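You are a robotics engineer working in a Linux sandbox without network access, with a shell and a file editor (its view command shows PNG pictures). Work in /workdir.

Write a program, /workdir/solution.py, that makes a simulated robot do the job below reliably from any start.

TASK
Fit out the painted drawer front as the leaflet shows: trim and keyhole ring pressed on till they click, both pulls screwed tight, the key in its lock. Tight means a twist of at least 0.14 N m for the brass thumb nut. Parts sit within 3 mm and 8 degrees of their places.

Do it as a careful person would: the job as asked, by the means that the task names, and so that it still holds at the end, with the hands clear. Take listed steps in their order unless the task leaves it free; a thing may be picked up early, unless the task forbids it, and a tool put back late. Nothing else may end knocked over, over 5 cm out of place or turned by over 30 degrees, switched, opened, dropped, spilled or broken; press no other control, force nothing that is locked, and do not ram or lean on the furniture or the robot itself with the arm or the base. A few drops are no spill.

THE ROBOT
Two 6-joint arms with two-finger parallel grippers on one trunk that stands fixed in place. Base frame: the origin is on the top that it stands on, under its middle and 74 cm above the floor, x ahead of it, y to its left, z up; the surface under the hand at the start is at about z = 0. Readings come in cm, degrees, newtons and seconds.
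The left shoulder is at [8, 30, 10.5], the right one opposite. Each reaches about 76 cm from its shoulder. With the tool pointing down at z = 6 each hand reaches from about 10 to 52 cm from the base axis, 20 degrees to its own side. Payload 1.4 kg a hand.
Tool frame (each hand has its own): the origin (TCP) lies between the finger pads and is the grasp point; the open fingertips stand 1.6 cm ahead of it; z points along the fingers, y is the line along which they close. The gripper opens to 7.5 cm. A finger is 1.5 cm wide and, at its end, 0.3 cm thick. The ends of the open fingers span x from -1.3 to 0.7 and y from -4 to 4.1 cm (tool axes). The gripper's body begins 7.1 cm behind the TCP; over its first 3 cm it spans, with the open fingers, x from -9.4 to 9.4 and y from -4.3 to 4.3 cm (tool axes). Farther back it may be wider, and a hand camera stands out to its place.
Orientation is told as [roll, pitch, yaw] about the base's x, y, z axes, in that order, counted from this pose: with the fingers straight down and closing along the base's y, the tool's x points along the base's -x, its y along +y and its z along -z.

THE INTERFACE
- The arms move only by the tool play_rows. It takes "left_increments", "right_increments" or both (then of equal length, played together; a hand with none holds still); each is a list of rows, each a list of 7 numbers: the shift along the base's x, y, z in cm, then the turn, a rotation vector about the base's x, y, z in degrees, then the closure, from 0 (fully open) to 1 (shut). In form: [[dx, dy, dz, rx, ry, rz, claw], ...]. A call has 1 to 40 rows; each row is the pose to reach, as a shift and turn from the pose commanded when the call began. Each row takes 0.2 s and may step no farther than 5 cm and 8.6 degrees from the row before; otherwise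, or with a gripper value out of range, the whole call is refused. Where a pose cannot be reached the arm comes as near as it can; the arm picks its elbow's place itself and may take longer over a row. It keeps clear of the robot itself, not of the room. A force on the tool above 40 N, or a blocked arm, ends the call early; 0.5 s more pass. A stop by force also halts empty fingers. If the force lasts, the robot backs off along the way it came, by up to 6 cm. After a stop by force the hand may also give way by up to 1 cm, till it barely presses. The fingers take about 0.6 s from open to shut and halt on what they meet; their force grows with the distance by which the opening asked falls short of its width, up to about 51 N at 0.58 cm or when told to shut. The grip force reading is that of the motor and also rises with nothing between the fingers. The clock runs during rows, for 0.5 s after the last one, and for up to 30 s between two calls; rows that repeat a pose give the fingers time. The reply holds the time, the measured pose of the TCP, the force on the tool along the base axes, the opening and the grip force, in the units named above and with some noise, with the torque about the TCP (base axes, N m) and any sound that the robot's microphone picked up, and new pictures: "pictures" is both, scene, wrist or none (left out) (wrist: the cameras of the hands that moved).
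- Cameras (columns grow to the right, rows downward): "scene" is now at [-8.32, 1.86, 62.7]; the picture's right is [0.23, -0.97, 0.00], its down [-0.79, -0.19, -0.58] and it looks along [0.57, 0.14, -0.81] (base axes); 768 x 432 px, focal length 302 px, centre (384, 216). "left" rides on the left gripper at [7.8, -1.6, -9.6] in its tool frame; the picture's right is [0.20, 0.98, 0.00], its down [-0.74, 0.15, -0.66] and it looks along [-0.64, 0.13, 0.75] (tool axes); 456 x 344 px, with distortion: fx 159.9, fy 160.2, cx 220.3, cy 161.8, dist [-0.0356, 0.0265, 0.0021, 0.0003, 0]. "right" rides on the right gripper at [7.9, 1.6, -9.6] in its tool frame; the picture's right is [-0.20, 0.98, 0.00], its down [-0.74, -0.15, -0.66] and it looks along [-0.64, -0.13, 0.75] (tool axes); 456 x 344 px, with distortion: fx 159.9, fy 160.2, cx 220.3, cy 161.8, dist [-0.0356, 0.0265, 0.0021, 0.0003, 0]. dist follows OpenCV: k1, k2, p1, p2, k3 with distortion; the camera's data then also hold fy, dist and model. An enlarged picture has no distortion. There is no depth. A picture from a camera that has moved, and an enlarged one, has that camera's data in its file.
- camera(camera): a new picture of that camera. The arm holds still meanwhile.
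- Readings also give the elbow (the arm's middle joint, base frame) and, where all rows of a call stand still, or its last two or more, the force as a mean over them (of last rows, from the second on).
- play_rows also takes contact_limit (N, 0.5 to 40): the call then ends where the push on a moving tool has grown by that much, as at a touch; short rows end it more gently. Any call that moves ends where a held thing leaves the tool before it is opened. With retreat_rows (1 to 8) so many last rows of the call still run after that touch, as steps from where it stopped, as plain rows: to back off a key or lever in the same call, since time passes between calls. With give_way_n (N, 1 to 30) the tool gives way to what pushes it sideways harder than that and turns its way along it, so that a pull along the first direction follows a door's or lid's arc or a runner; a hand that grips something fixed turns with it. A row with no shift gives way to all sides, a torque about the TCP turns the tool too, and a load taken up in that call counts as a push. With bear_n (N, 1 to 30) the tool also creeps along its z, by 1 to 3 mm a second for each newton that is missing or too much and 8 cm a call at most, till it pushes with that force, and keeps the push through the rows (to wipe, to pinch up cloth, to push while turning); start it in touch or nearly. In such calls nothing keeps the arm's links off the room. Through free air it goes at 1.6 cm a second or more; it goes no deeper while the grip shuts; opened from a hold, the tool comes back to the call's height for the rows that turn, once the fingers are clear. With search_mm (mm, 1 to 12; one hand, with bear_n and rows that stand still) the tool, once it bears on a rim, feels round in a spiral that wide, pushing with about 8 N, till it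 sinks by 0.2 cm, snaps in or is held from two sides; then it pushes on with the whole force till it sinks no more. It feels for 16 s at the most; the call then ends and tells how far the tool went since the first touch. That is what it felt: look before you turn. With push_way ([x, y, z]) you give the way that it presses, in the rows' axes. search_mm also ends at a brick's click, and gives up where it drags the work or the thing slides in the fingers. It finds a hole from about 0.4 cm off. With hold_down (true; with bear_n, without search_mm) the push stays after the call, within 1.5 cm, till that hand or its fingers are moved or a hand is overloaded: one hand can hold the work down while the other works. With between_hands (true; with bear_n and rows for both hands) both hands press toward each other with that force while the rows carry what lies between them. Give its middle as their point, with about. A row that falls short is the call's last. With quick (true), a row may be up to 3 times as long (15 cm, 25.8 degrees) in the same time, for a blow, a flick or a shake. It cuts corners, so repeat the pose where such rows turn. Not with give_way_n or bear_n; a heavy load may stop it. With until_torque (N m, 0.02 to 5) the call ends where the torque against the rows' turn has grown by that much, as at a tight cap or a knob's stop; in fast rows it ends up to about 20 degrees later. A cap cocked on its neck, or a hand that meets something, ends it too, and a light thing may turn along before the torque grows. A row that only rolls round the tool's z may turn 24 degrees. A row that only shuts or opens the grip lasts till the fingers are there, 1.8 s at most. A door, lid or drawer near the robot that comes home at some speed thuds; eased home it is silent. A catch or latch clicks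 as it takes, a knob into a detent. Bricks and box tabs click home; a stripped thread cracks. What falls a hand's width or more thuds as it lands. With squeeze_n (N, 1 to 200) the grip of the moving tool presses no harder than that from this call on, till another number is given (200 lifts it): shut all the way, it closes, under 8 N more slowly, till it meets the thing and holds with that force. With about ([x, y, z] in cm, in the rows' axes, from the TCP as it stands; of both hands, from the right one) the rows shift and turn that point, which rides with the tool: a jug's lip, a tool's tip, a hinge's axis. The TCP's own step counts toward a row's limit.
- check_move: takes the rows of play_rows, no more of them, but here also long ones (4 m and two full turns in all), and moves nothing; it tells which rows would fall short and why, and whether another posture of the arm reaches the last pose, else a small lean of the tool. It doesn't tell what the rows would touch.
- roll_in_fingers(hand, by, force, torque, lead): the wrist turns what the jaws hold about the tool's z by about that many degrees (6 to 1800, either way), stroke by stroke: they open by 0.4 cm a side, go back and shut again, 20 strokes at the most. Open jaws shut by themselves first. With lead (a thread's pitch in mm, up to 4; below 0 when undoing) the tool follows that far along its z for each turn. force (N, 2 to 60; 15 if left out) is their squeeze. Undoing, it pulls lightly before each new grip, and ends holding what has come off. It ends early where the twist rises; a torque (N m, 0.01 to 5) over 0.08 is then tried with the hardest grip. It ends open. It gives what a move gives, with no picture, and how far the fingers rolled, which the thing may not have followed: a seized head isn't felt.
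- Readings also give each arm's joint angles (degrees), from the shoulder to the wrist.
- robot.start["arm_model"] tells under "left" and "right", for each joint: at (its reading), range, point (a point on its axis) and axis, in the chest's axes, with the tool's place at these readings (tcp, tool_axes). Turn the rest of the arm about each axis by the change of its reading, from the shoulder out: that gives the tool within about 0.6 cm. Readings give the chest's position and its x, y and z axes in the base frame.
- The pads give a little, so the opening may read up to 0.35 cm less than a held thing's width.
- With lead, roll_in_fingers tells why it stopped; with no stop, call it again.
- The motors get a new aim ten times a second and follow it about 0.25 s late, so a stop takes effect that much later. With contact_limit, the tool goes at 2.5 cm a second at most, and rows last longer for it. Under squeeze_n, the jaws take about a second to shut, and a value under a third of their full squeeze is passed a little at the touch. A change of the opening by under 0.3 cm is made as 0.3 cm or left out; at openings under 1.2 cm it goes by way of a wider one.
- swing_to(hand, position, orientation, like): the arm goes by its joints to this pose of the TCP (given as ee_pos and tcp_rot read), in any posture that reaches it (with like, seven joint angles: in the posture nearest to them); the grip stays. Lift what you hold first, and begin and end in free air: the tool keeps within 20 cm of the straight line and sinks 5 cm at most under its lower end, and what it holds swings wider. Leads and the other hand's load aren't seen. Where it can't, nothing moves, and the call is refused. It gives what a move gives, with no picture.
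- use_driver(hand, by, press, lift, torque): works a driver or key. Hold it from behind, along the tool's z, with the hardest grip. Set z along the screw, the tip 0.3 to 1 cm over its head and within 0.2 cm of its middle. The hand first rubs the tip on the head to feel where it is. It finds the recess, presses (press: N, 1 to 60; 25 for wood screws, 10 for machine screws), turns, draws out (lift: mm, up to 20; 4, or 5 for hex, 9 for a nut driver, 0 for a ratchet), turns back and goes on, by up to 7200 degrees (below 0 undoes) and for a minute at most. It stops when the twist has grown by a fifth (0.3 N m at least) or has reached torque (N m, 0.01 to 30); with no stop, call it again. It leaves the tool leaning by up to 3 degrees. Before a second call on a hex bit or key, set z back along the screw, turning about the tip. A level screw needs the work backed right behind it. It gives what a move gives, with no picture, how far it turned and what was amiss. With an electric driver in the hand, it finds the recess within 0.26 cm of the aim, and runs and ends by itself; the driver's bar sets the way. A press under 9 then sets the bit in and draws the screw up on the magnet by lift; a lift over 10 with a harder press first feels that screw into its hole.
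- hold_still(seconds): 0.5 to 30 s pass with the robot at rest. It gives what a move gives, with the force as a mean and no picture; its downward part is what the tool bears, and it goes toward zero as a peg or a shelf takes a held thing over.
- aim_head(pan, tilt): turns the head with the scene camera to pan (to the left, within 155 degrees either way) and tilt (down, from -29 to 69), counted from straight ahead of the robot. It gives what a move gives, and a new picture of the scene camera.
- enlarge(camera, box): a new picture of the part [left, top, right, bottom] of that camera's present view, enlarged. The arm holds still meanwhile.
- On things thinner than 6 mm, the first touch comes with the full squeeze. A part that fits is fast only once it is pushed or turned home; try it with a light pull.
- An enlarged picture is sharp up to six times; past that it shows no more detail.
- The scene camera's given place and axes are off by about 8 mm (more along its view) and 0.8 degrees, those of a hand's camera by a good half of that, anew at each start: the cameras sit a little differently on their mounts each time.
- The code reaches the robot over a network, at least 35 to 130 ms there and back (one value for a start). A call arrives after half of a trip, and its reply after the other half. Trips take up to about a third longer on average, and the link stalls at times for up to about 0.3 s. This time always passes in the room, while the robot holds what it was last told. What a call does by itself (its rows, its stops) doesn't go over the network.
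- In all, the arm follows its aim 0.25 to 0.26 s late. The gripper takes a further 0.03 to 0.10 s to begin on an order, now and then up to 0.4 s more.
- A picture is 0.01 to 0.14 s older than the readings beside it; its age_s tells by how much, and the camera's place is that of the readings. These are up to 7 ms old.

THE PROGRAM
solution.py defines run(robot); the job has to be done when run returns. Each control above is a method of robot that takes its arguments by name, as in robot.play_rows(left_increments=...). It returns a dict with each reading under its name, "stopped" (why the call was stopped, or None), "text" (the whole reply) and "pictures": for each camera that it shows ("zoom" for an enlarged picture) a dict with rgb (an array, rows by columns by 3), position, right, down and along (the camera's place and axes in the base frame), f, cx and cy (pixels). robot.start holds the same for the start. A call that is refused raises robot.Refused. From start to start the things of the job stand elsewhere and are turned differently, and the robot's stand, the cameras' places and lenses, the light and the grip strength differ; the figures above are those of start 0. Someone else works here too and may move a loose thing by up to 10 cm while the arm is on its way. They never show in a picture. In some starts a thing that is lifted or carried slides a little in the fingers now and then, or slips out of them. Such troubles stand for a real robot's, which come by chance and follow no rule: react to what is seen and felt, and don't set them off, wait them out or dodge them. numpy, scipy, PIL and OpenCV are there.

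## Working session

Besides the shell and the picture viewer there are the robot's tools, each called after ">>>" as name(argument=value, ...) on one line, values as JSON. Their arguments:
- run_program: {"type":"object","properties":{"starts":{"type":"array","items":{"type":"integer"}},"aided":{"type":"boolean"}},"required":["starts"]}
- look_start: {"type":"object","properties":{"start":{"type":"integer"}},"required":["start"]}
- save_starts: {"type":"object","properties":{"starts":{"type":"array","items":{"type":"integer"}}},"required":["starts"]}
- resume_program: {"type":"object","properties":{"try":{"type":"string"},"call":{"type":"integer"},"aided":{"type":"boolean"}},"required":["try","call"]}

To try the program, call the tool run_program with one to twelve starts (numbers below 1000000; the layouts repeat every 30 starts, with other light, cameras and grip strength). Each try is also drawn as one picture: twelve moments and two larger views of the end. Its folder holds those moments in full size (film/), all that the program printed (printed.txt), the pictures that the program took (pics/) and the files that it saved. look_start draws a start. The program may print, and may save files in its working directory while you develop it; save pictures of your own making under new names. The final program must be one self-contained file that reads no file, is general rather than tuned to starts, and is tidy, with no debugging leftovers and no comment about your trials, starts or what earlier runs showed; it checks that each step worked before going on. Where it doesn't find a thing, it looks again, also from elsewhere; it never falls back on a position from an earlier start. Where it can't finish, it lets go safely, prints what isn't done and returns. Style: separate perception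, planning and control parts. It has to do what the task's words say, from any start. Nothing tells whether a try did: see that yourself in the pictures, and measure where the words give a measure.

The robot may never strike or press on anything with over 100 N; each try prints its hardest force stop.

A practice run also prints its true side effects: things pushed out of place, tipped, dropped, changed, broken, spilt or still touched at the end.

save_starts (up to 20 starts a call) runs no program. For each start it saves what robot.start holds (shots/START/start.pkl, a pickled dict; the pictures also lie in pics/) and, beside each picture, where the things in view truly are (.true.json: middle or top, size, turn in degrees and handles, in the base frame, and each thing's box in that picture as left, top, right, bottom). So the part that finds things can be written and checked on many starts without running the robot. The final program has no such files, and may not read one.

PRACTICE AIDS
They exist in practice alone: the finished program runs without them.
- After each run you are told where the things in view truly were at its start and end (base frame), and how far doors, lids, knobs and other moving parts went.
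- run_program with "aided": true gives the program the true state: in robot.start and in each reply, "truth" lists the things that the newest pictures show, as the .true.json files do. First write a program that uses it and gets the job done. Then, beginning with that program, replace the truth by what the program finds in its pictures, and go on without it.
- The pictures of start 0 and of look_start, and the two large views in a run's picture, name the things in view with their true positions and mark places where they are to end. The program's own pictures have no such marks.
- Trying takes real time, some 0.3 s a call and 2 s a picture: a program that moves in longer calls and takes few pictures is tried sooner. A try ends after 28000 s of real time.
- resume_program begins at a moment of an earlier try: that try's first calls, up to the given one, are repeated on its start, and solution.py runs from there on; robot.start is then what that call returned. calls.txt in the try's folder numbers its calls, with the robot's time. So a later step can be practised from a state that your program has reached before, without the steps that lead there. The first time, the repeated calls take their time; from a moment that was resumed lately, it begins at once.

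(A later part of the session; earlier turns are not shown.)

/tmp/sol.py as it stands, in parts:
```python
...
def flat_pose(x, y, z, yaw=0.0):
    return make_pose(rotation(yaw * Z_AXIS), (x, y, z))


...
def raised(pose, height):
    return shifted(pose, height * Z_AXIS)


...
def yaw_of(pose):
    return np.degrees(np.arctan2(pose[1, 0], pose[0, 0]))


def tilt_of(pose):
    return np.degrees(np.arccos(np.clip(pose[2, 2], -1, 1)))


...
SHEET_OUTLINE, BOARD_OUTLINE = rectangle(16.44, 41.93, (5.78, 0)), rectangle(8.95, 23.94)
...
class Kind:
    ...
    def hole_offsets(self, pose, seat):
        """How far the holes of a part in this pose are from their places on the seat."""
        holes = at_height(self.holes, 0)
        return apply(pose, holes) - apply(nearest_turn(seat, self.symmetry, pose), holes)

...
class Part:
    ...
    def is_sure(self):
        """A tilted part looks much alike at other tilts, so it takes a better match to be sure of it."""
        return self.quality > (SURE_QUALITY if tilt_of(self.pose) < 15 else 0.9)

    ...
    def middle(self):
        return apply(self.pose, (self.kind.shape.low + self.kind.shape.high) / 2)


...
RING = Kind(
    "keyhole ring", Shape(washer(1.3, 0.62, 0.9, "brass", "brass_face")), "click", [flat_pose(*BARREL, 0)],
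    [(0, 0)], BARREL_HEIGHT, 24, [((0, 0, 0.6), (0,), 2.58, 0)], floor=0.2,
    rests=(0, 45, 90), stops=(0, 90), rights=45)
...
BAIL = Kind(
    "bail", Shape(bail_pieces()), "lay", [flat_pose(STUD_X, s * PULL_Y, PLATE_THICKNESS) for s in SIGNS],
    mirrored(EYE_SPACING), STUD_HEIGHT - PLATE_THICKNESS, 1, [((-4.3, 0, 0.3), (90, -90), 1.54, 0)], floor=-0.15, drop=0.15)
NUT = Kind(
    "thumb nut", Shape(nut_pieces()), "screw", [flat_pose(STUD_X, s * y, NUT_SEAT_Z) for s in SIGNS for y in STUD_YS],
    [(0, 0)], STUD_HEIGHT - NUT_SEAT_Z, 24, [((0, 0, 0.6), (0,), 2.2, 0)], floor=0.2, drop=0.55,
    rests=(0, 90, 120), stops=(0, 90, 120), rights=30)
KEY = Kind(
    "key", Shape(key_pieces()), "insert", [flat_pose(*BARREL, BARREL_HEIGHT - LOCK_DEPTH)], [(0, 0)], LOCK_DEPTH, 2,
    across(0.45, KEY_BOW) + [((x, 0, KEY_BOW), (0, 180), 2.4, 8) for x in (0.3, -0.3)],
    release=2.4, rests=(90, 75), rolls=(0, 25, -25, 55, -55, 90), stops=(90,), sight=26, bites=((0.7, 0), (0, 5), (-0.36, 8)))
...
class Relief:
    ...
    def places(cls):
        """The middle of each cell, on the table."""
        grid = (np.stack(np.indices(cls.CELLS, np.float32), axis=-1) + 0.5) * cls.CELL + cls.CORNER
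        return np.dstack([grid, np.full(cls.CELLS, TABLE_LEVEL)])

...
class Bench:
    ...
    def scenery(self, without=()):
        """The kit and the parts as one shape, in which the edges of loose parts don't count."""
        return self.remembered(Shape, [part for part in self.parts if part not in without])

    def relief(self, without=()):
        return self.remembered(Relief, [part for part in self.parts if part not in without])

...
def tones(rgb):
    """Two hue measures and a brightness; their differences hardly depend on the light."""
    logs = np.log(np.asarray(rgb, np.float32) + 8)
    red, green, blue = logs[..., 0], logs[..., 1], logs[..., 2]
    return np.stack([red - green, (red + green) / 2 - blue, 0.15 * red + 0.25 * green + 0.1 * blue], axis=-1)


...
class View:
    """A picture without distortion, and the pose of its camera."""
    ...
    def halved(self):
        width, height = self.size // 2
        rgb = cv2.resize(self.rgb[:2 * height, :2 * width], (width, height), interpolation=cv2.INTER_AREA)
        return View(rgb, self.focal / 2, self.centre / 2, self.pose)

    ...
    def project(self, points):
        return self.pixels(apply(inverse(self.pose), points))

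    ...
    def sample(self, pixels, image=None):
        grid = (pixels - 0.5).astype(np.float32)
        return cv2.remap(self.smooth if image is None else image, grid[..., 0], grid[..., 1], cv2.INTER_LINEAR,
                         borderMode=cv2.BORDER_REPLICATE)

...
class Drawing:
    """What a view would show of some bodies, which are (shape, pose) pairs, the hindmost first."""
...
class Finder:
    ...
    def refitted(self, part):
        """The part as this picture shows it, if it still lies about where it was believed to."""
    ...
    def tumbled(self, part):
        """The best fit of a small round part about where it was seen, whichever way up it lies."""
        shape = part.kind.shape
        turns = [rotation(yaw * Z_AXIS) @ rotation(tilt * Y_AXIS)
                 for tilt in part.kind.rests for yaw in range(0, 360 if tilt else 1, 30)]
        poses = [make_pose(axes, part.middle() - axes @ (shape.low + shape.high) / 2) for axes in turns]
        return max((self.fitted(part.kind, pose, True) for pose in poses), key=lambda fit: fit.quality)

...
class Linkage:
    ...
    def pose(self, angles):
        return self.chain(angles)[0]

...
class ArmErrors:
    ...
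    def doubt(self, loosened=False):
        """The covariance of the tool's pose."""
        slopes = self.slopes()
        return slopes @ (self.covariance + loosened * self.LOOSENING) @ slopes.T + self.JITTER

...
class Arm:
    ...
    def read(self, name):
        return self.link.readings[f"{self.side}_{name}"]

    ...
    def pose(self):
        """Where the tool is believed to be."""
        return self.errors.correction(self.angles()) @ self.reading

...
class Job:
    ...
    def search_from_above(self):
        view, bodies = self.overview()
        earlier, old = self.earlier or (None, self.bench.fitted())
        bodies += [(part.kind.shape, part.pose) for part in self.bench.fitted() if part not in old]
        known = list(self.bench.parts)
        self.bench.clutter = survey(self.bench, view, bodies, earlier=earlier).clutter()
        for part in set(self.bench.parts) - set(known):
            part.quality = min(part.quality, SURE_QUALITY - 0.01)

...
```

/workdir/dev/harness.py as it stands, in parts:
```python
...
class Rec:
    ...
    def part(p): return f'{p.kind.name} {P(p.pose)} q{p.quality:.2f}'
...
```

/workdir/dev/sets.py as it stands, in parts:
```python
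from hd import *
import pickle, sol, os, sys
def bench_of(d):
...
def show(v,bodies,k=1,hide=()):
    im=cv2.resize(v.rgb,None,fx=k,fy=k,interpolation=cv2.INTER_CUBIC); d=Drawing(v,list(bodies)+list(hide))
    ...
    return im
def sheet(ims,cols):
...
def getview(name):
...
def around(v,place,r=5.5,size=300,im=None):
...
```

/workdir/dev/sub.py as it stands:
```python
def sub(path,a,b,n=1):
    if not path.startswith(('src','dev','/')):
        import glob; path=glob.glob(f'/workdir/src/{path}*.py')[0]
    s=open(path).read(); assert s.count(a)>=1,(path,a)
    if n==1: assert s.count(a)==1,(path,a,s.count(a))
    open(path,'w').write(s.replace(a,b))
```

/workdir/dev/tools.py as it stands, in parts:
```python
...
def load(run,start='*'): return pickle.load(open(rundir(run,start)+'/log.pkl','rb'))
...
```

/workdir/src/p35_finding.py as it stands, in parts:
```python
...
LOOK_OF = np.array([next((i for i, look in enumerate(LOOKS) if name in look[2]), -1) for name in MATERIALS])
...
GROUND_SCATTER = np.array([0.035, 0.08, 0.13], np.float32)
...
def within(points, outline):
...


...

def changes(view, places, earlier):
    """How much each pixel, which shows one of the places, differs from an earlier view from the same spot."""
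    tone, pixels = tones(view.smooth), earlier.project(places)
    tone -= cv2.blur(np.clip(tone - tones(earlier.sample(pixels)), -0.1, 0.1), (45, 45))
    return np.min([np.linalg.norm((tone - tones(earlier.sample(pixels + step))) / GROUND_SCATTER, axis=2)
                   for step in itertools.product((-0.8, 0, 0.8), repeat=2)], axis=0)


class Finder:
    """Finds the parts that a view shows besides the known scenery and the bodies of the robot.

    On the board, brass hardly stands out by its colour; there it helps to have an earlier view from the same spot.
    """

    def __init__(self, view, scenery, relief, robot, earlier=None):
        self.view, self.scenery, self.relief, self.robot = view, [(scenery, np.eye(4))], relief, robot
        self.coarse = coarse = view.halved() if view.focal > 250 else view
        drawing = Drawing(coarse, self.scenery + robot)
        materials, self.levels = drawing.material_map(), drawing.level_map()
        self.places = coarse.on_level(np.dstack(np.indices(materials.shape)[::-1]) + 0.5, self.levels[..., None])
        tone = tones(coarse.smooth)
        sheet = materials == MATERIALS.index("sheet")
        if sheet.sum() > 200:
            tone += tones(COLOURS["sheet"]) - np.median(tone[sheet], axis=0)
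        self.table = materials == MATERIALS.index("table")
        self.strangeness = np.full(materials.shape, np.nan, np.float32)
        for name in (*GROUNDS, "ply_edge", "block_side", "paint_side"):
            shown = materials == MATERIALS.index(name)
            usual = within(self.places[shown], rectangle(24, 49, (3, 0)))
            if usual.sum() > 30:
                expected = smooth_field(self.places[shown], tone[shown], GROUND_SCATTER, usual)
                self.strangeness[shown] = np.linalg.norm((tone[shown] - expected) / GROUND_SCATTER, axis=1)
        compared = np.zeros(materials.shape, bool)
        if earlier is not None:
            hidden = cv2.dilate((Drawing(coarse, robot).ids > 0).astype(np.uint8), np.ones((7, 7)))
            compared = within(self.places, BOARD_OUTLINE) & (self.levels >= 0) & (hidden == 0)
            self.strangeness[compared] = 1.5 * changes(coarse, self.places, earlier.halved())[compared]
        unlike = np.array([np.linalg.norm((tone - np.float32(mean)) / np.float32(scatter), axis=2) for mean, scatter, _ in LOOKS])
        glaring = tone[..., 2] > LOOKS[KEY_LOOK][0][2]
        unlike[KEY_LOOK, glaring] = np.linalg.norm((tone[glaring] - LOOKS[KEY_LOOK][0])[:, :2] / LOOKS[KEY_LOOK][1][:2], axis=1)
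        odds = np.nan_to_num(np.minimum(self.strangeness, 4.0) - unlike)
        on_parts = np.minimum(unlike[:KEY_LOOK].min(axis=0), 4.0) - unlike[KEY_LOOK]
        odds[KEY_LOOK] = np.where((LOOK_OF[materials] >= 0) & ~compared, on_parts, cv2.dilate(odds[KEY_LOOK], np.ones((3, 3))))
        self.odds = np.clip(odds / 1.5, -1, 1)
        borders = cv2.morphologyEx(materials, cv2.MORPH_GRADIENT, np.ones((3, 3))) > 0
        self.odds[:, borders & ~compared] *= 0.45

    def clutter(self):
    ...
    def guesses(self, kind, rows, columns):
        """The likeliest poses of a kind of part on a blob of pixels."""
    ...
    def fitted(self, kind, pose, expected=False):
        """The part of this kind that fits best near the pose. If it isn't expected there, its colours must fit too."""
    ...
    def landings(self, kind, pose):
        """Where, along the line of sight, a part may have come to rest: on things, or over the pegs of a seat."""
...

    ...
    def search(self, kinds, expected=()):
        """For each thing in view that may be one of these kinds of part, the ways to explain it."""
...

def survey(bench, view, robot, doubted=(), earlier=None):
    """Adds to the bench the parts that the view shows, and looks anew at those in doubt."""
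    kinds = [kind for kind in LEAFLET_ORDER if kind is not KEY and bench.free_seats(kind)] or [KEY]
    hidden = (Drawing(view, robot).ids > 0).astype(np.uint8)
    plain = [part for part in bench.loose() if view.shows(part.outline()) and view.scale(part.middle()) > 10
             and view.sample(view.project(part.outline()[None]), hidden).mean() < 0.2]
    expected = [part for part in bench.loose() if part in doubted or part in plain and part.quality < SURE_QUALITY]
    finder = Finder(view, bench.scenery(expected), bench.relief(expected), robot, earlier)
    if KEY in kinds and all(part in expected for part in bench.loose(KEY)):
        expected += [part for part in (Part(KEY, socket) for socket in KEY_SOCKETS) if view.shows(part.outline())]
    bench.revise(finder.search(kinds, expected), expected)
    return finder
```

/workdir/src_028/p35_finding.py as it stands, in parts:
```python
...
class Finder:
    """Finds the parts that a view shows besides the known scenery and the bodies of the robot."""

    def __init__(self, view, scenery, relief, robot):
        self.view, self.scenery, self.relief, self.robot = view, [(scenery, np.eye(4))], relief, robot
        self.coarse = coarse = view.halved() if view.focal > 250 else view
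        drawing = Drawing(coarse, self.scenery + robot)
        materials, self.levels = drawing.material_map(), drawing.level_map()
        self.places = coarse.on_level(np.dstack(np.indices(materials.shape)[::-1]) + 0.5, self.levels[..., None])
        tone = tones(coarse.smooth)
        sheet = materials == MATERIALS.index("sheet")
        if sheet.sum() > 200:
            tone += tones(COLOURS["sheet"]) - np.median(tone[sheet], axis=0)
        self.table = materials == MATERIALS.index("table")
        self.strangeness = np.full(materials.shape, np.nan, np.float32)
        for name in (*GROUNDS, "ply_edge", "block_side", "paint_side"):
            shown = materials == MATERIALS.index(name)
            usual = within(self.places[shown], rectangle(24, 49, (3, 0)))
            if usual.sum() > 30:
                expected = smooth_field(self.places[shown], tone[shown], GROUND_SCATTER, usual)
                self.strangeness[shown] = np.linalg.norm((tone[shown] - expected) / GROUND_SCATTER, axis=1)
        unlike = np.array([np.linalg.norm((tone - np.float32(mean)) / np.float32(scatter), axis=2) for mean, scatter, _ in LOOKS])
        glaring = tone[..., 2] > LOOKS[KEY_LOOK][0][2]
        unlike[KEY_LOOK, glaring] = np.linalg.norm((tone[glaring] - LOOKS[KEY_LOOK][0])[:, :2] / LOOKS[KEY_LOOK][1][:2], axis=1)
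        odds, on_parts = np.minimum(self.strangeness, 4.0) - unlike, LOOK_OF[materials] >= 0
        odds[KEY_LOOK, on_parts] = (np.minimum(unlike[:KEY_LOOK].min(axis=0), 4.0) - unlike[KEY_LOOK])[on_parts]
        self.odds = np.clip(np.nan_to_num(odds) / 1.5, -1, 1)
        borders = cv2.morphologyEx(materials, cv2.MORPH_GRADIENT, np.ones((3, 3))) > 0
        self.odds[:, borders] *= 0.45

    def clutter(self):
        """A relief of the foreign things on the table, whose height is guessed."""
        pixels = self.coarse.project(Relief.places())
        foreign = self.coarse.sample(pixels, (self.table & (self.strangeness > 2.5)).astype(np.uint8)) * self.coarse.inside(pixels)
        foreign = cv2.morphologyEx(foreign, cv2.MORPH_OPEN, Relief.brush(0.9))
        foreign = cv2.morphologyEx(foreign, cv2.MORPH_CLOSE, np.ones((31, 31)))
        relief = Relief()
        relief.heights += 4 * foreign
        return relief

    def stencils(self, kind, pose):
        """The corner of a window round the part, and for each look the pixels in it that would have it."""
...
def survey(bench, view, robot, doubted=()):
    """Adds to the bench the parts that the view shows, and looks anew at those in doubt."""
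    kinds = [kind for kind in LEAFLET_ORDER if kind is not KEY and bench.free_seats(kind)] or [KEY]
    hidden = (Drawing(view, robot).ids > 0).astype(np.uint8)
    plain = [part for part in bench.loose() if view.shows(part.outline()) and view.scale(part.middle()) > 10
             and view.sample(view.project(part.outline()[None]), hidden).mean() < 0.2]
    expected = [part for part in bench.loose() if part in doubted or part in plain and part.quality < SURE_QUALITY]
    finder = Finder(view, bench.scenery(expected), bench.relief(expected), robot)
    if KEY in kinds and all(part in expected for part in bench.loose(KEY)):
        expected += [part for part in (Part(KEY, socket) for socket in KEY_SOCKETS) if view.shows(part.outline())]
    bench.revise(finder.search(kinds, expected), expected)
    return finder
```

View /workdir/pics/o.png

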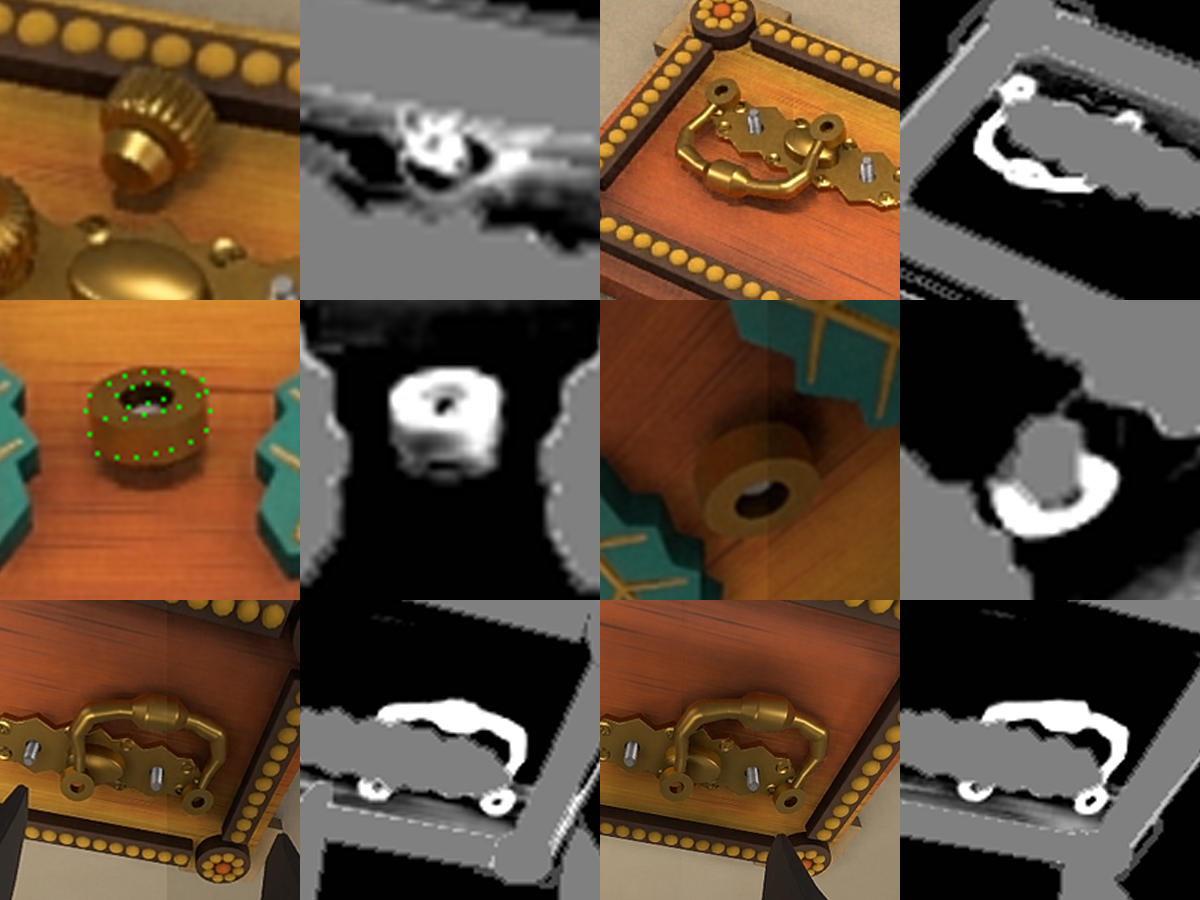

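```bash
cd /workdir/dev && cat > e.py <<'E'
from sub import sub
sub('p35','''        compared = np.zeros(materials.shape, bool)
        if earlier is not None:
            hidden = cv2.dilate((Drawing(coarse, robot).ids > 0).astype(np.uint8), np.ones((7, 7)))
            compared = within(self.places, BOARD_OUTLINE) & (self.levels >= 0) & (hidden == 0)
            self.strangeness[compared] = 1.5 * changes(coarse, self.places, earlier.halved())[compared]
''','')
sub('p35','np.where((LOOK_OF[materials] >= 0) & ~compared, on_parts,','np.where(LOOK_OF[materials] >= 0, on_parts,')
sub('p35','''        self.odds[:, borders & ~compared] *= 0.45
''','''        self.odds[:, borders] *= 0.45

    def compare(self, earlier, covered):
        """On the board, brass hardly stands out by its colour; so there it goes by the changes since an earlier view
        from the same spot, except where the covered bodies are."""
        tone, pixels, earlier = tones(self.coarse.smooth), earlier.project(self.places) / 2, earlier.halved()
        tone -= cv2.blur(np.clip(tone - tones(earlier.sample(pixels)), -0.1, 0.1), (45, 45))
        change = np.min([np.linalg.norm((tone - tones(earlier.sample(pixels + step))) / GROUND_SCATTER, axis=2)
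                         for step in itertools.product((-0.8, 0, 0.8), repeat=2)], axis=0)
        hidden = cv2.dilate((Drawing(self.coarse, covered).ids > 0).astype(np.uint8), np.ones((5, 5)))
        board = within(self.places, BOARD_OUTLINE) & (self.levels >= 0) & (hidden == 0)
        self.odds[:, board] = np.clip(change[board] - 1.5, -1, 1)
''')
s=open('../src/p35_finding.py').read()
a=s.index('def changes(view'); b=s.index('class Finder:')
s=s[:a]+s[b:]
open('../src/p35_finding.py','w').write(s)
sub('p35','''robot.

    On the board, brass hardly stands out by its colour; there it helps to have an earlier view from the same spot.
    """

    def __init__(self, view, scenery, relief, robot, earlier=None):''','''robot."""

    def __init__(self, view, scenery, relief, robot):''')
sub('p35','''def survey(bench, view, robot, doubted=(), earlier=None):
    """Adds to the bench the parts that the view shows, and looks anew at those in doubt."""''','''def survey(bench, view, robot, doubted=(), earlier=None):
    """Adds to the bench the parts that the view shows, and looks anew at those in doubt.

    `earlier` may give a view from the same spot, and the parts that had been fitted by then.
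    """''')
sub('p35','''bench.relief(expected), robot, earlier)
''','''bench.relief(expected), robot)
    if earlier:
        newer = [part for part in bench.parts if part not in earlier[1] + expected]
        finder.compare(earlier[0], robot + [(part.kind.shape, part.pose) for part in newer])
''')
sub('p90','''        earlier, old = self.earlier or (None, self.bench.fitted())
        bodies += [(part.kind.shape, part.pose) for part in self.bench.fitted() if part not in old]
''','')
sub('p90','earlier=earlier','earlier=self.earlier')
E
python3 e.py; cat > t.py <<'E'
from sets import *
import sol,harness
ims=[]
for run,name,place,K in [('62','028_62@1256',(4.7,14.2,1),NUT),('41','028_41@744',(0,16,1),BAIL),('44','028_44@770',(.4,0,0),RING)]:
    ref=View(*pickle.load(open(f'../pics/views/ref{run}.pkl','rb')))
    v,robot,b=getview(name); b.parts=[p for p in b.parts if p.kind is not K or p.seat is not None]
    f=Finder(v,b.scenery(),b.relief(),robot); f.compare(ref,robot+[(p.kind.shape,p.pose) for p in b.fitted()])
    o=np.dstack([(f.odds[0]*127+128).astype('u1')]*3)
    oe=f.explain
    def ex(kinds,rows,cols):
        pl=f.places[rows,cols].mean(axis=0)
        if np.linalg.norm(pl[:2]-place[:2])>K.shape.radius+1: return []
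        print(name,'blob',np.round(pl,1),len(rows))
        for a,r,p in sorted(f.guesses(K,rows,cols),key=lambda g:-g[0])[:5]:
            L=f.landings(K,p); F=[f.fitted(K,l) for l in L]
            print('   %.1f %.2f t%.0f y%.0f'%(a,r,tilt_of(p),yaw_of(p)),p[:3,3].round(1),[(x.middle().round(1).tolist(),round(tilt_of(x.pose)),round(float(x.quality),2),round(float(f.fitted(K,l,True).quality),2)) for x,l in zip(F,L)])
        return oe(kinds,rows,cols)
    f.explain=ex
    th=[t for t in f.search([K]) if within(t[0].middle(),BOARD_OUTLINE)]
    r=K.shape.radius+2
    ims.append(around(v,place,r,300,show(v,[(K.shape,t[0].pose) for t in th]))); ims.append(around(f.coarse,place,r,300,o))
sheet(ims,6)
E
python3 t.py
```

```text
028_62@1256 blob [ 5.2 14.3  0. ] 114
   3.1 0.55 t120 y125 [ 4.4 14.7  1.6] [([5.2, 13.8, 0.9], 120, 0.54, 0.63)]
   3.0 0.58 t90 y-90 [ 4.6 14.7  1.1] [([4.9, 13.7, 1.2], 88, 0.46, 0.51)]
   3.0 0.57 t90 y155 [ 5.5 13.5  1.1] [([4.7, 14.2, 1.2], 87, 0.58, 0.72)]
   3.0 0.56 t120 y-55 [ 5.2 13.1  1.6] [([4.6, 13.6, 0.9], 120, 0.29, 0.41)]
   2.9 0.54 t0 y95 [ 5.2 14.2 -0.1] [([5.5, 14.3, 1.2], 1, 0.53, 0.64)]
028_41@744 blob [-1.2 16.4  0. ] 304
   10.1 0.56 t0 y5 [ 2.4 16.1  0.5] [([-0.4, 15.5, 1.7], 6, 0.48, 0.54)]
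   8.2 0.47 t0 y-10 [ 2.3 15.7  0.5] [([-0.3, 15.8, 1.5], 8, 0.36, 0.44)]
   6.1 0.35 t0 y20 [ 2.2 16.2  0.5] [([-0.6, 15.1, 1.6], 3, 0.26, 0.45)]
   4.8 0.27 t0 y-25 [ 2.4 16.2  0.5] [([-0.2, 16.4, 1.7], 5, 0.15, 0.39)]
028_44@770 blob [0.8 0.  0.2] 186
   5.0 0.78 t0 y-177 [0.6 0.  0. ] [([0.1, -0.0, 1.3], 3, 0.57, 0.59), ([0.5, 0.0, 0.7], 1, 0.54, 0.55), ([0.5, -0.0, 0.8], 1, 0.57, 0.57)]
   4.9 0.78 t45 y-117 [0.2 0.3 0.9] [([-0.0, -0.1, 1.4], 49, 0.58, 0.58), ([0.5, -0.0, 0.8], 1, 0.57, 0.57)]
   4.9 0.76 t45 y-177 [0.4 0.  0.9] [([0.1, -0.0, 1.2], 45, 0.66, 0.69), ([0.5, -0.0, 0.8], 1, 0.57, 0.57)]
   4.7 0.85 t90 y-173 [0.5 0.  1.3] [([-0.2, -0.1, 2.1], 92, 0.68, 0.68), ([0.5, -0.0, 0.8], 1, 0.57, 0.57)]
   4.7 0.85 t90 y5 [-0.4 -0.   1.3] [([-0.2, -0.1, 2.2], 88, 0.71, 0.71), ([0.5, -0.0, 0.8], 1, 0.57, 0.57)]
```

View /workdir/pics/o.png

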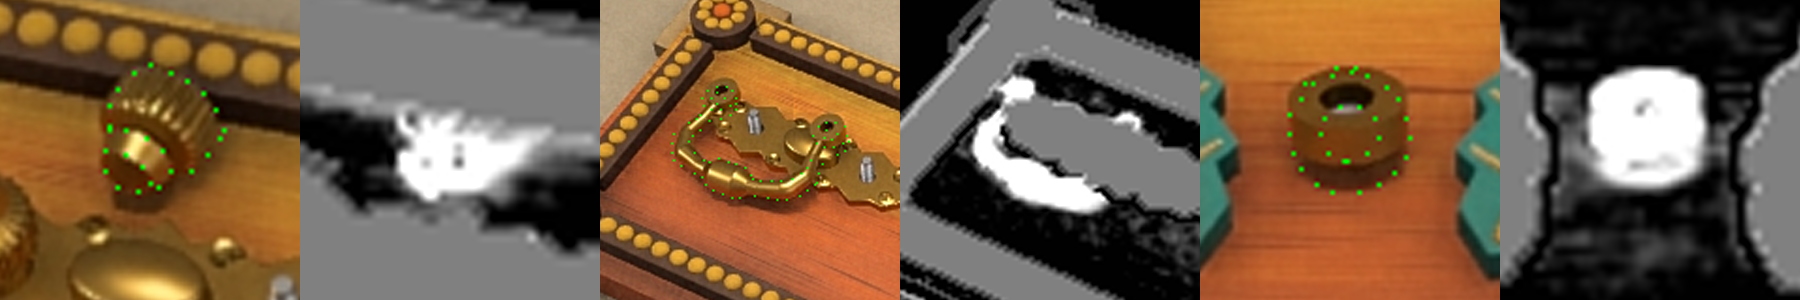

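```bash
cd /workdir/dev && cat > e.py <<'E'
from sub import sub
sub('p35','''        return max((self.fitted(part.kind, pose, True) for pose in poses), key=lambda fit: fit.quality)
''','''        fits = [self.fitted(part.kind, landing, True) for pose in poses for landing in self.landings(part.kind, pose)]
        return max(fits, key=lambda fit: fit.quality, default=part)
''')
sub('p35','np.abs(kind.hole_offsets(pose, seat)).max() < 1]','np.abs(kind.hole_offsets(pose, seat)[:, :2]).max() < 1]')
E
python3 e.py; cat > t.py <<'E'
from sets import *
import sol,harness
ims=[]
for run,name,others,place,K in [('62','028_62@1256',[920],(4.7,14.2,1),NUT),('41','028_41@744',[708,750,757],(0,16,1),BAIL),('44','028_44@770',[764,776,782],(.4,0,0),RING)]:
    ref=View(*pickle.load(open(f'../pics/views/ref{run}.pkl','rb')))
    v,robot,b=getview(name); b.parts=[p for p in b.parts if p.kind is not K or p.seat is not None]
    f=Finder(v,b.scenery(),b.relief(),robot); f.compare(ref,robot+[(p.kind.shape,p.pose) for p in b.fitted()])
    part=[t for t in f.search([K]) if np.linalg.norm(t[0].middle()-place)<3][0][0]
    for o in others:
        v,robot,b=getview(f'028_{run}@{o}'); b.parts=[p for p in b.parts if p.kind is not K or p.seat is not None]
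        f=Finder(v,b.scenery(),b.relief(),robot); p=f.refitted(part)
        if K is not BAIL and not p.is_sure(): p=f.tumbled(part)
        print(run,o,p.middle().round(1),round(tilt_of(p.pose)),round(float(p.quality),2))
        ims.append(around(v,place,K.shape.radius+2,300,show(v,[(K.shape,p.pose)])))
sheet(ims,4)
E
python3 t.py
```

```text
62 920 [ 4.7 14.3  1.2] 87 0.72
41 708 [ 0.1 15.9  1. ] 9 0.53
41 750 [ 0.4 16.   0.8] 14 0.59
41 757 [-0.4 16.3  1.1] 9 0.57
44 764 [0.  0.2 1.9] 49 0.56
44 776 [0.1 0.5 1.9] 33 0.56
44 782 [ 0.  -0.1  1.8] 91 0.47
```

View /workdir/pics/o.png

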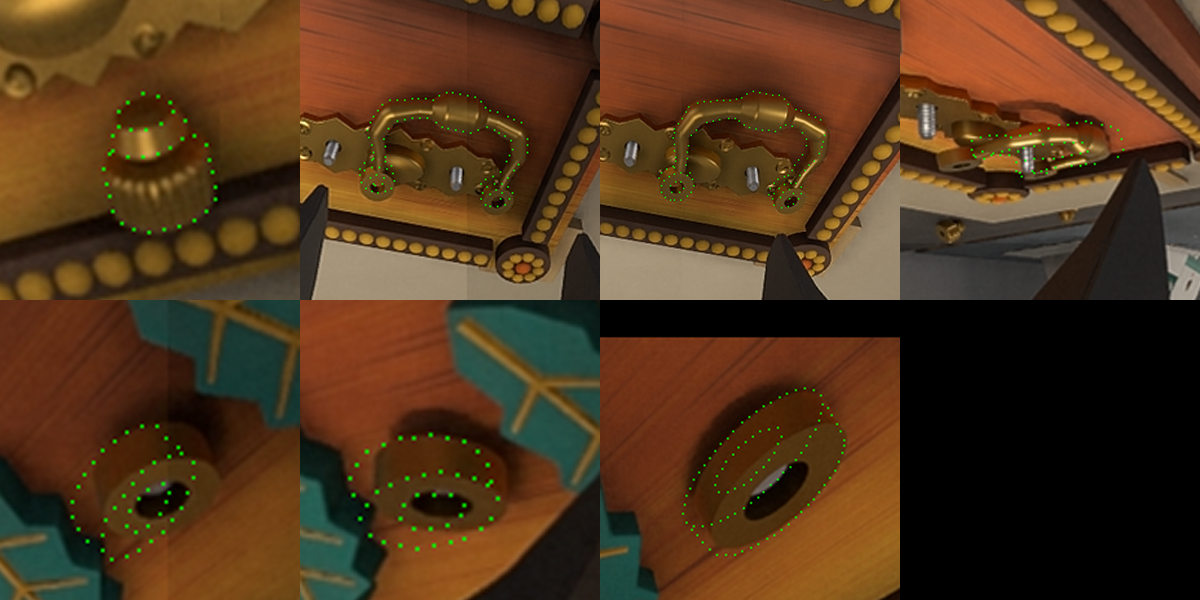

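```bash
cd /workdir/dev && cat > t.py <<'E'
from sets import *
import sol,harness
ims=[]; K=RING; place=(.4,0,.5)
for o in (764,770,776,782):
    v,robot,b=getview(f'028_44@{o}'); b.parts=[p for p in b.parts if p.kind is not K or p.seat is not None]
    f=Finder(v,b.scenery(),b.relief(),robot); R=[f.fitted(K,flat_pose(.4,0,z),True) for z in (0,.2,.4,.6,.8)]
    print(o,[(p.pose[:3,3].round(2).tolist(),round(tilt_of(p.pose)),round(float(p.quality),2)) for p in R])
    p=max(R,key=lambda p:p.quality)
    ims.append(around(v,place,K.shape.radius+1.5,300,show(v,[(K.shape,p.pose)])))
sheet(ims,4)
E
python3 t.py; grep -n "def washer" -A14 ../src/p20*.py; grep -n "BARREL" ../src/p25*.py; grep -h -A3 "press 31" ../runs/028_start4[1-9]/trace.txt | grep "measure.*ring" | sed 's/.*->//' | cut -c1-60
```

```text
764 [([0.95, -0.21, 0.02], 2, 0.54), ([0.86, -0.12, 0.2], 2, 0.56), ([0.49, -0.03, 0.39], 1, 0.47), ([0.46, 0.16, 0.6], 1, 0.47), ([0.46, 0.2, 0.68], 4, 0.47)]
770 [([0.64, -0.0, 0.02], 2, 0.54), ([0.54, -0.0, 0.21], 1, 0.55), ([0.42, -0.01, 0.41], 1, 0.56), ([0.31, -0.02, 0.59], 0, 0.57), ([0.32, -0.02, 0.72], 20, 0.79)]
776 [([0.89, -0.36, 0.04], 0, 0.5), ([0.75, -0.21, 0.22], 1, 0.51), ([0.92, -0.04, 0.43], 2, 0.51), ([0.52, 0.13, 0.58], 2, 0.47), ([0.14, -0.08, 0.73], 13, 0.47)]
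782 [([0.63, -0.0, 0.04], 2, 0.43), ([0.52, -0.01, 0.2], 2, 0.43), ([0.38, -0.1, 0.42], 2, 0.41), ([0.23, -0.03, 0.62], 3, 0.41), ([0.59, 0.0, 0.3], 24, 0.92)]
13:BARREL, BARREL_HEIGHT, LOCK_DEPTH = (0.4, 0.0), 0.8, 2.0
49:    pieces += lathe([(0.584, 0), (0.584, BARREL_HEIGHT)], "barrel", BARREL)
50:    pieces += face(circle(0.584, BARREL), BARREL_HEIGHT, "bright_steel") + face(circle(0.29, BARREL), BARREL_HEIGHT, "hole")
 keyhole ring [ 0.44 -0.04  0.06] y-60 t0 q0.95 d [ 0.04 -0.
 keyhole ring [0.4  0.02 0.1 ] y-61 t0 q0.94 d [ 0.    0.02 
 keyhole ring [ 0.43 -0.01 -0.06] y-60 t1 q0.92 d [ 0.03 -0.
 keyhole ring [ 0.46  0.05 -0.02] y-75 t1 q0.93 d [ 0.06  0.
 keyhole ring [ 0.44  0.   -0.06] y-72 t1 q0.89 d [ 0.04  0.
 keyhole ring [0.4  0.01 0.13] y90 t1 q0.93 d [-0.    0.01  
 keyhole ring [ 0.35 -0.02 -0.03] y-76 t1 q0.92 d [-0.05 -0.
 keyhole ring [ 0.43 -0.03 -0.07] y-60 t0 q0.90 d [ 0.03 -0.
```

View /workdir/pics/o.png

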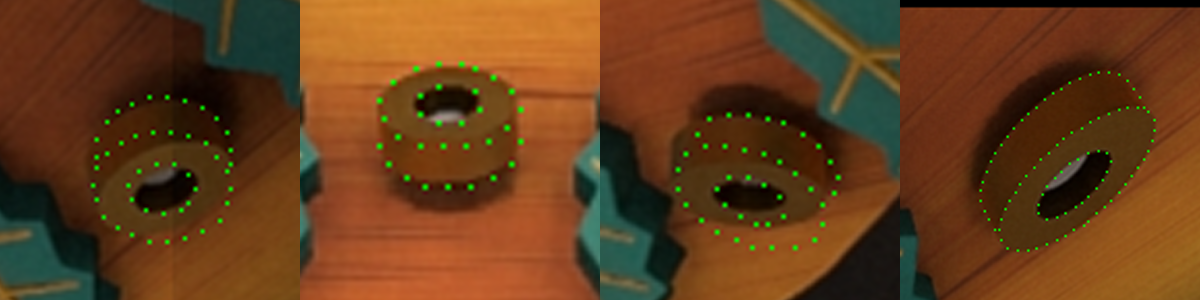

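```bash
cd /workdir/dev && cat > e.py <<'E'
from sub import sub
sub('p35','''        fits = [self.fitted(part.kind, landing, True) for pose in poses for landing in self.landings(part.kind, pose)]
''','''        fits = [self.refitted(Part(part.kind, landing)) for pose in poses for landing in self.landings(part.kind, pose)]
''')
sub('p35','''        seats = [raised(seat, min(kind.entry, 0.6) / 2) for seat in kind.seats if kind is not KEY]
''','''        seats = [raised(seat, height) for seat in kind.seats if kind is not KEY for height in (0.1, kind.entry - 0.1)]
''')
sub('p35','''.max() < 1]
''','''.max() < 1.2]
''')
E
python3 e.py; cat > t.py <<'E'
from sets import *
import sol,harness,time
ims=[]
for run,name,others,place,K in [('62','028_62@1256',[920],(4.7,14.2,1),NUT),('44','028_44@770',[764,776,782],(.4,0,0),RING)]:
    ref=View(*pickle.load(open(f'../pics/views/ref{run}.pkl','rb')))
    v,robot,b=getview(name); b.parts=[p for p in b.parts if p.kind is not K or p.seat is not None]
    f=Finder(v,b.scenery(),b.relief(),robot); f.compare(ref,robot+[(p.kind.shape,p.pose) for p in b.fitted()])
    p=part=[t for t in f.search([K]) if np.linalg.norm(t[0].middle()-place)<3][0][0]; print(p.middle().round(1),round(tilt_of(p.pose)),round(float(p.quality),2))
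    for o in others:
        v,robot,b=getview(f'028_{run}@{o}'); b.parts=[p for p in b.parts if p.kind is not K or p.seat is not None]
        f=Finder(v,b.scenery(),b.relief(),robot); p=f.refitted(part); t=time.time()
        if K is not BAIL and not p.is_sure(): p=f.tumbled(part)
        print(run,o,p.middle().round(1),round(tilt_of(p.pose)),round(float(p.quality),2),'%.0fs'%(time.time()-t))
E
python3 t.py
```

```text
[ 4.7 14.2  1.2] 87 0.58
62 920 [ 4.7 14.3  1.2] 87 0.72 3s
[ 0.1 -0.   1.2] 45 0.66
44 764 [0.1 0.1 1.8] 48 0.57 9s
44 776 [0.2 0.6 1.6] 27 0.77 9s
44 782 [0.8 0.  0.7] 24 0.93 8s
```

```bash
cd /workdir && cat src/p70*.py; grep -h "measure.*moulding.* t\(1[0-9][0-9]\|[5-9][0-9]\) " runs/02[5-8]*/trace.txt | sed 's/.*->//' | cut -c1-62 | awk 'NR%3==1' | head -14; grep -n "def leaf_pieces" -A14 src/p25*.py; grep -n "^LEAF" src/p25*.py; grep -n "def moulding_pieces" -A8 src/p25*.py
```

```text
class Arm:
    """One arm with its gripper and camera. Poses and steps are given in the kit frame."""
    ROW_SHIFT, ROW_TURN, ROW_JOINTS = 3.0, 7.0, 5.0
    STIFFNESS = 7.0
    DEAD_BAND = 0.7    # friction alone keeps the tool no farther from its command

    def __init__(self, link, side):
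        self.link, self.side = link, side
        chest = make_pose(np.transpose(link.start["chest axes"]), link.start["chest position"])
        self.linkage = Linkage(link.start["arm_model"][side], link.base @ chest)
        self.errors = ArmErrors(self.linkage, self.angles())
        self.reading = self.read_pose(link.start)
        picture = link.start["pictures"][side]
        self.lens = view_of(picture, np.eye(4))
        self.mount = self.given_mount = inverse(self.reading) @ link.base @ camera_pose(picture)
        self.opening = min(self.gap(), OPEN_GAP)
        self.aim = self.reading[:3, 3]    # where the tool would be read if it touched nothing

    def read(self, name):
        return self.link.readings[f"{self.side}_{name}"]

    def read_pose(self, readings):
        axes = Rotation.from_euler("xyz", readings[f"{self.side}_tcp_rot"], degrees=True).as_matrix() @ FINGERS_DOWN
        return self.link.base @ make_pose(axes, readings[f"{self.side}_ee_pos"])

    def angles(self):
        return np.array(self.read("joint angles"))[JOINTS]

    def gap(self):
        return self.read("finger_gap")

    def push(self):
        """The force with which the tool bears down."""
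        return self.read("contact_force")[2]

    def twist(self):
        """The torque with which the tool is kept from turning clockwise."""
        return self.read("moment")[2]

    def strain(self):
        """How far the command lies beyond what the tool touches."""
        return self.aim - self.reading[:3, 3]

    def pose(self):
        """Where the tool is believed to be."""
        return self.errors.correction(self.angles()) @ self.reading

    def rows(self, steps, openings):
        to_base = self.link.base[:3, :3]
        return {f"{self.side}_increments": [
            np.r_[step[:3] @ to_base, step[3:] @ to_base, np.clip(1 - opening / OPEN_GAP, 0, 1)].tolist()
            for step, opening in zip(steps, openings)]}

    def is_kept_from(self, pose, opening):
        """Whether the robot wouldn't let the tool into this pose, so as to keep clear of itself."""
        first, *others = map(self.linkage.pose, np.linspace(self.angles(), self.errors.angles_for(pose), 10))
        reply = self.link.call("check_move", **self.rows([step_between(first, other) for other in others], [opening] * 9))
        return bool(re.search(r"9 \(.*would meet", reply["text"]))

    def play(self, steps, openings=None, free=False, **options):
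        """Plays steps from the commanded pose as rows, which may end free of any touch; tells why they were stopped."""
        openings = [self.opening] * len(steps) if openings is None else openings
        reply = self.link.call("play_rows", **self.rows(steps, openings), **options)
        self.reading, self.opening = self.read_pose(reply), openings[-1]
        self.errors.follow(self.angles())
        self.aim = self.reading[:3, 3] if free or reply["stopped"] else self.aim + steps[-1][:3]
        return reply["stopped"]

    def move(self, steps, openings=None, **options):
        stopped = self.play(steps, openings, **options)
        if stopped:
            raise Setback(stopped)

    def line(self, step, pace):
        """The rows that make up a straight step."""
        share = max(np.linalg.norm(step[:3]) / self.ROW_SHIFT, np.linalg.norm(step[3:]) / self.ROW_TURN) / pace
        count = int(np.clip(np.ceil(share), 1, 32))
        return [step * (row + 1) / count for row in range(count)]

    def shift(self, step, pace, free=False):
        self.move(self.line(step, pace), free=free)

    def rise(self, height, pace=0.4, free=True):
        self.shift(height * UPWARD, pace, free)

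    def step_to(self, pose):
        return step_between(self.reading, self.errors.reading_for(pose))

    def glide(self, pose, pace=0.4, tolerance=np.inf):
        """Moves through free air along a straight line, and makes up for what the arm then lacks."""
        for _ in range(3):
            self.shift(self.step_to(pose), pace, free=True)
            if np.linalg.norm(self.step_to(pose)[:3]) < tolerance:
                break

    def alight(self, pose):
        """Comes down on the pose from above, so that the joints' friction always holds the arm back alike."""
        step = self.step_to(pose)
        self.move(self.line(step + 0.9 * UPWARD, 0.3) + [step + height * UPWARD for height in (0.9, 0.6, 0.3, 0)], free=True)
        if self.held_up(pose):
            self.relieve()

    def held_up(self, pose):
        """Tells whether something keeps the tool above the pose to which it has just been sent, and notes the strain."""
        lack = self.step_to(pose)[:3]
        if lack[2] < -self.DEAD_BAND:
            self.aim = self.reading[:3, 3] + lack
        return lack[2] < -self.DEAD_BAND

    def descend(self, pose):
        """Brings the open fingers down round a thing, feeling their way past an edge; tells whether they get there."""
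        self.shift(self.step_to(pose), 0.2, free=True)
        if self.held_up(pose):
            self.wriggle(0.1)
        elif np.linalg.norm(self.step_to(pose)[:3]) > 0.15:
            self.shift(self.step_to(pose), 0.2, free=True)
        return not self.held_up(pose)

    def close_round(self, pose):
        """Brings the open fingers down round a thing and, if they get there, shuts them; tells whether they did."""
        arrived = self.descend(pose)
        if arrived:
            self.set_gap(0)
        return arrived

    def swing(self, waypoints):
        """Moves through free air by the joints, through the given sets of angles."""
        poses = [self.linkage.pose(self.angles())]
        for start, end in zip([self.angles(), *waypoints], waypoints):
            for count in itertools.count(int(np.ceil(np.abs(end - start).max() / self.ROW_JOINTS))):
                leg = [self.linkage.pose(angles) for angles in np.linspace(start, end, count + 1)]
                steps = np.reshape([step_between(a, b) for a, b in zip(leg, leg[1:])], (-1, 2, 3))
                if np.all(np.linalg.norm(steps, axis=2) <= [self.ROW_SHIFT, self.ROW_TURN]):
                    break
            poses += leg[1:]
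        for first in range(0, len(poses) - 1, 40):
            self.move([step_between(poses[first], pose) for pose in poses[first + 1:first + 41]], free=True)

    def roll(self, poses, opening, **options):
        """Goes to the first pose, sets the fingers there and turns through the others."""
        steps = [self.step_to(pose) for pose in poses]
        self.move([steps[0]] * 2 + steps, [self.opening] + [opening] * (len(steps) + 1), **options)

    def follow(self, poses):
        """Moves the command on as from the first of the poses to the others, wherever the tool has got to."""
        first, *others = map(self.errors.reading_for, poses)
        self.move([step_between(first, reading) for reading in others])

    def set_gap(self, opening):
        self.play([np.zeros(6)] * 2, [opening] * 2)

    def press(self, force):
        """Bears down harder step by step, up to the force or until something clicks."""
        for _ in range(12):
            lacking, depth = force - self.push(), -self.strain()[2]
            if self.link.clicked or lacking < 1.5 or depth > 7:
                break
            stiffness = max(self.STIFFNESS, self.push() / max(depth, 0.5))
            self.play([-min(lacking, 7) / stiffness * share * UPWARD for share in (0.5, 1)])

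    def wriggle(self, depth):
        """Goes down in small circles, so that a snug fit finds its way."""
        shares = np.linspace(0, 1, 13)[1:]
        circles = 0.35 * np.minimum(1, 3 * np.sin(np.pi * shares)) * np.exp(4j * np.pi * shares)
        self.play([np.array([point.real, point.imag, -depth * share, 0, 0, 0]) for point, share in zip(circles, shares)])

    def relieve(self):
        """Takes the command back to where the tool is."""
        if np.linalg.norm(self.strain()) > 0.2:
            self.play(self.line(np.r_[-self.strain(), 0, 0, 0], 0.4), free=True)

    def view(self, points=None):
        """A picture of all that the camera sees, or an enlarged one of some points."""
        low, high = np.zeros(2), self.lens.size
        if points is not None:
            first, last = self.lens.window(apply(inverse(self.pose() @ self.mount), points), 12)
            extent = high * max(1 / 6, *((last - first) / high))
            low = np.clip((first + last - extent) / 2, 0, high - extent)
            high = low + extent
        picture = self.link.picture(self.side, low, high)
        self.reading = self.link.base @ camera_pose(picture) @ inverse(self.given_mount)
        return view_of(picture, self.pose() @ self.mount)

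    def detailed_view(self):
        view = self.link.mosaic(self.side, self.lens, np.zeros(2, int), self.lens.size, 2)
        view.pose = self.pose() @ self.mount
        return view

    def gripper(self):
        return gripper_shape(self.gap()), self.pose()

    def sighting(self, views, scenery, in_front, doubt, tries):
        """The fit of the fixed things to the views, for a tool whose believed pose has that doubt."""
        carry = carried_to(-self.pose()[:3, 3])
        width = 2.5 * max(view.focal for view in views) * (np.sqrt(np.trace(doubt[:3, :3])) / 18 + 0.002)
        return fit_shape(views, scenery, np.eye(4), carry @ doubt @ carry.T, width, in_front=in_front, enough=0.72, tries=tries)

    def locate(self, views, scenery, in_front):
        """Corrects the believed pose, and the views' poses, by fitting the fixed things to the views."""
        believed, doubt = self.pose(), self.errors.doubt()
        fit = self.sighting(views, scenery, in_front, doubt, 1)
        if fit.match < (0.72 if np.trace(doubt[:3, :3]) > 0.25 ** 2 else 0.55):
            wider = self.sighting(views, scenery, in_front, self.errors.doubt(loosened=True), 8)
            if wider.match > max(fit.match + 0.06, 0.5):
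                self.errors.loosen()
                fit = wider
        if fit.match < 0.4:
            return False
        back = carried_to(believed[:3, 3])
        self.errors.learn(step_between(believed, inverse(fit.pose) @ believed), back @ fit.covariance @ back.T)
        for view in views:
            view.pose = inverse(fit.pose) @ view.pose
        return True

    def calibrate(self, scenery):
        """Finds where the camera sits by fitting the fingers to a picture of them."""
        fingers = Shape(finger_pieces(self.gap()))
        view = self.view(apply(self.pose(), fingers.points[fingers.points[:, 2] > -2] * 1.2))
        doubt = spread(np.array([0.5, 0.5, 0.8]), 0.4, view.pose[:3, :3], view.pose[:3, 3] - self.pose()[:3, 3])
        fit = fit_shape([view], fingers, self.pose(), doubt, 30, [(scenery, np.eye(4))], enough=1, tries=20)
        if fit.match > 0.5:
            self.mount = inverse(fit.pose) @ view.pose
        return fit.match > 0.5
 short moulding [ 6.58 24.24  0.  ] y88 t73 q0.56 d [ 0.16  0.
 short moulding [ 3.52 29.08 -0.88] y68 t158 q0.04 d [ -3.96  
 short moulding [  7.07 -51.89  -2.51] y55 t98 q0.12 d [ 0.1  
 short moulding [  5.87 -52.16  -1.96] y164 t151 q0.09 d [  0.
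 long moulding [16.1  -1.04  0.48] y6 t110 q0.62 d [-0.6  -0.3
 short moulding [ 5.61 27.22 -0.67] y84 t179 q0.98 d [-0.01 -0
 short moulding [ 5.56 26.52 -0.7 ] y-93 t154 q0.85 d [ 0.    
 short moulding [ 5.43 27.14  0.05] y88 t178 q0.94 d [-0.07 -0
 short moulding [ 5.58 27.   -0.7 ] y90 t178 q0.98 d [-0.02  0
 short moulding [ 5.47 26.89 -0.21] y91 t176 q0.87 d [ 0.1  -0
 short moulding [ 5.62 26.87 -0.73] y90 t178 q0.95 d [ 0.    0
 short moulding [ 5.46 26.79 -0.2 ] y91 t176 q0.88 d [ 0.09 -0
 short moulding [ 5.58 26.78 -0.07] y90 t175 q0.94 d [ 0.03 -0
 short moulding [ 5.61 26.23 -0.68] y-90 t155 q0.88 d [ 0.11  
90:def leaf_pieces(side):
91-    return prism(LEAF_OUTLINE * [1, side], 0, 1.11, "teal", "teal_side")
92-
93-
94-def plate_pieces():
95-    half = np.vstack([[(1.89, 0)], PLATE_QUARTER, [(0, 6)], PLATE_QUARTER[::-1] * [-1, 1]])
96-    pieces = prism(np.vstack([half, -half]), 0, 0.47, "brass_face", "brass")
97-    for s in SIGNS:
98-        hole = circle(0.355, (0, s * EYE_SPACING))
99-        pieces += face(hole, 0.47, "bore") + face(hole, 0, "bore", -1)
100-    boss = lathe([(0.9, 0.47), (0.9, 1.15), (0.5, 1.4)], "brass_face")[0]
101-    return pieces + [Piece(boss.points * [1, 1.6, 1], boss.material, None, boss.level, 0)]
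102-
103-
104-def bail_pieces():
15:LEAF_SEAT = (0.555, 4.42)
16:LEAF_PEGS = ((1.3, 4.7), (-1.1, 3.8))
17:LEAF_OUTLINE = np.c_[
25:LEAFLET_LEAN = 33
70:def moulding_pieces(length):
71-    pieces = prism(rectangle(0.785, length / 2 - 0.02), 0, 1.03, "walnut", "walnut_side")
72-    for y in np.linspace(-1, 1, length) * (length / 2 - 0.595):
73-        pieces += bead(0.437, 1.14, 0.22, "gold", (0, y))
74-    return pieces
75-
76-
77-def disc(radius, height, side, end):
78-    return face(circle(radius), 0, end, -1) + lathe([(radius, 0), (radius, height)], side) + face(circle(radius), height, end)
```

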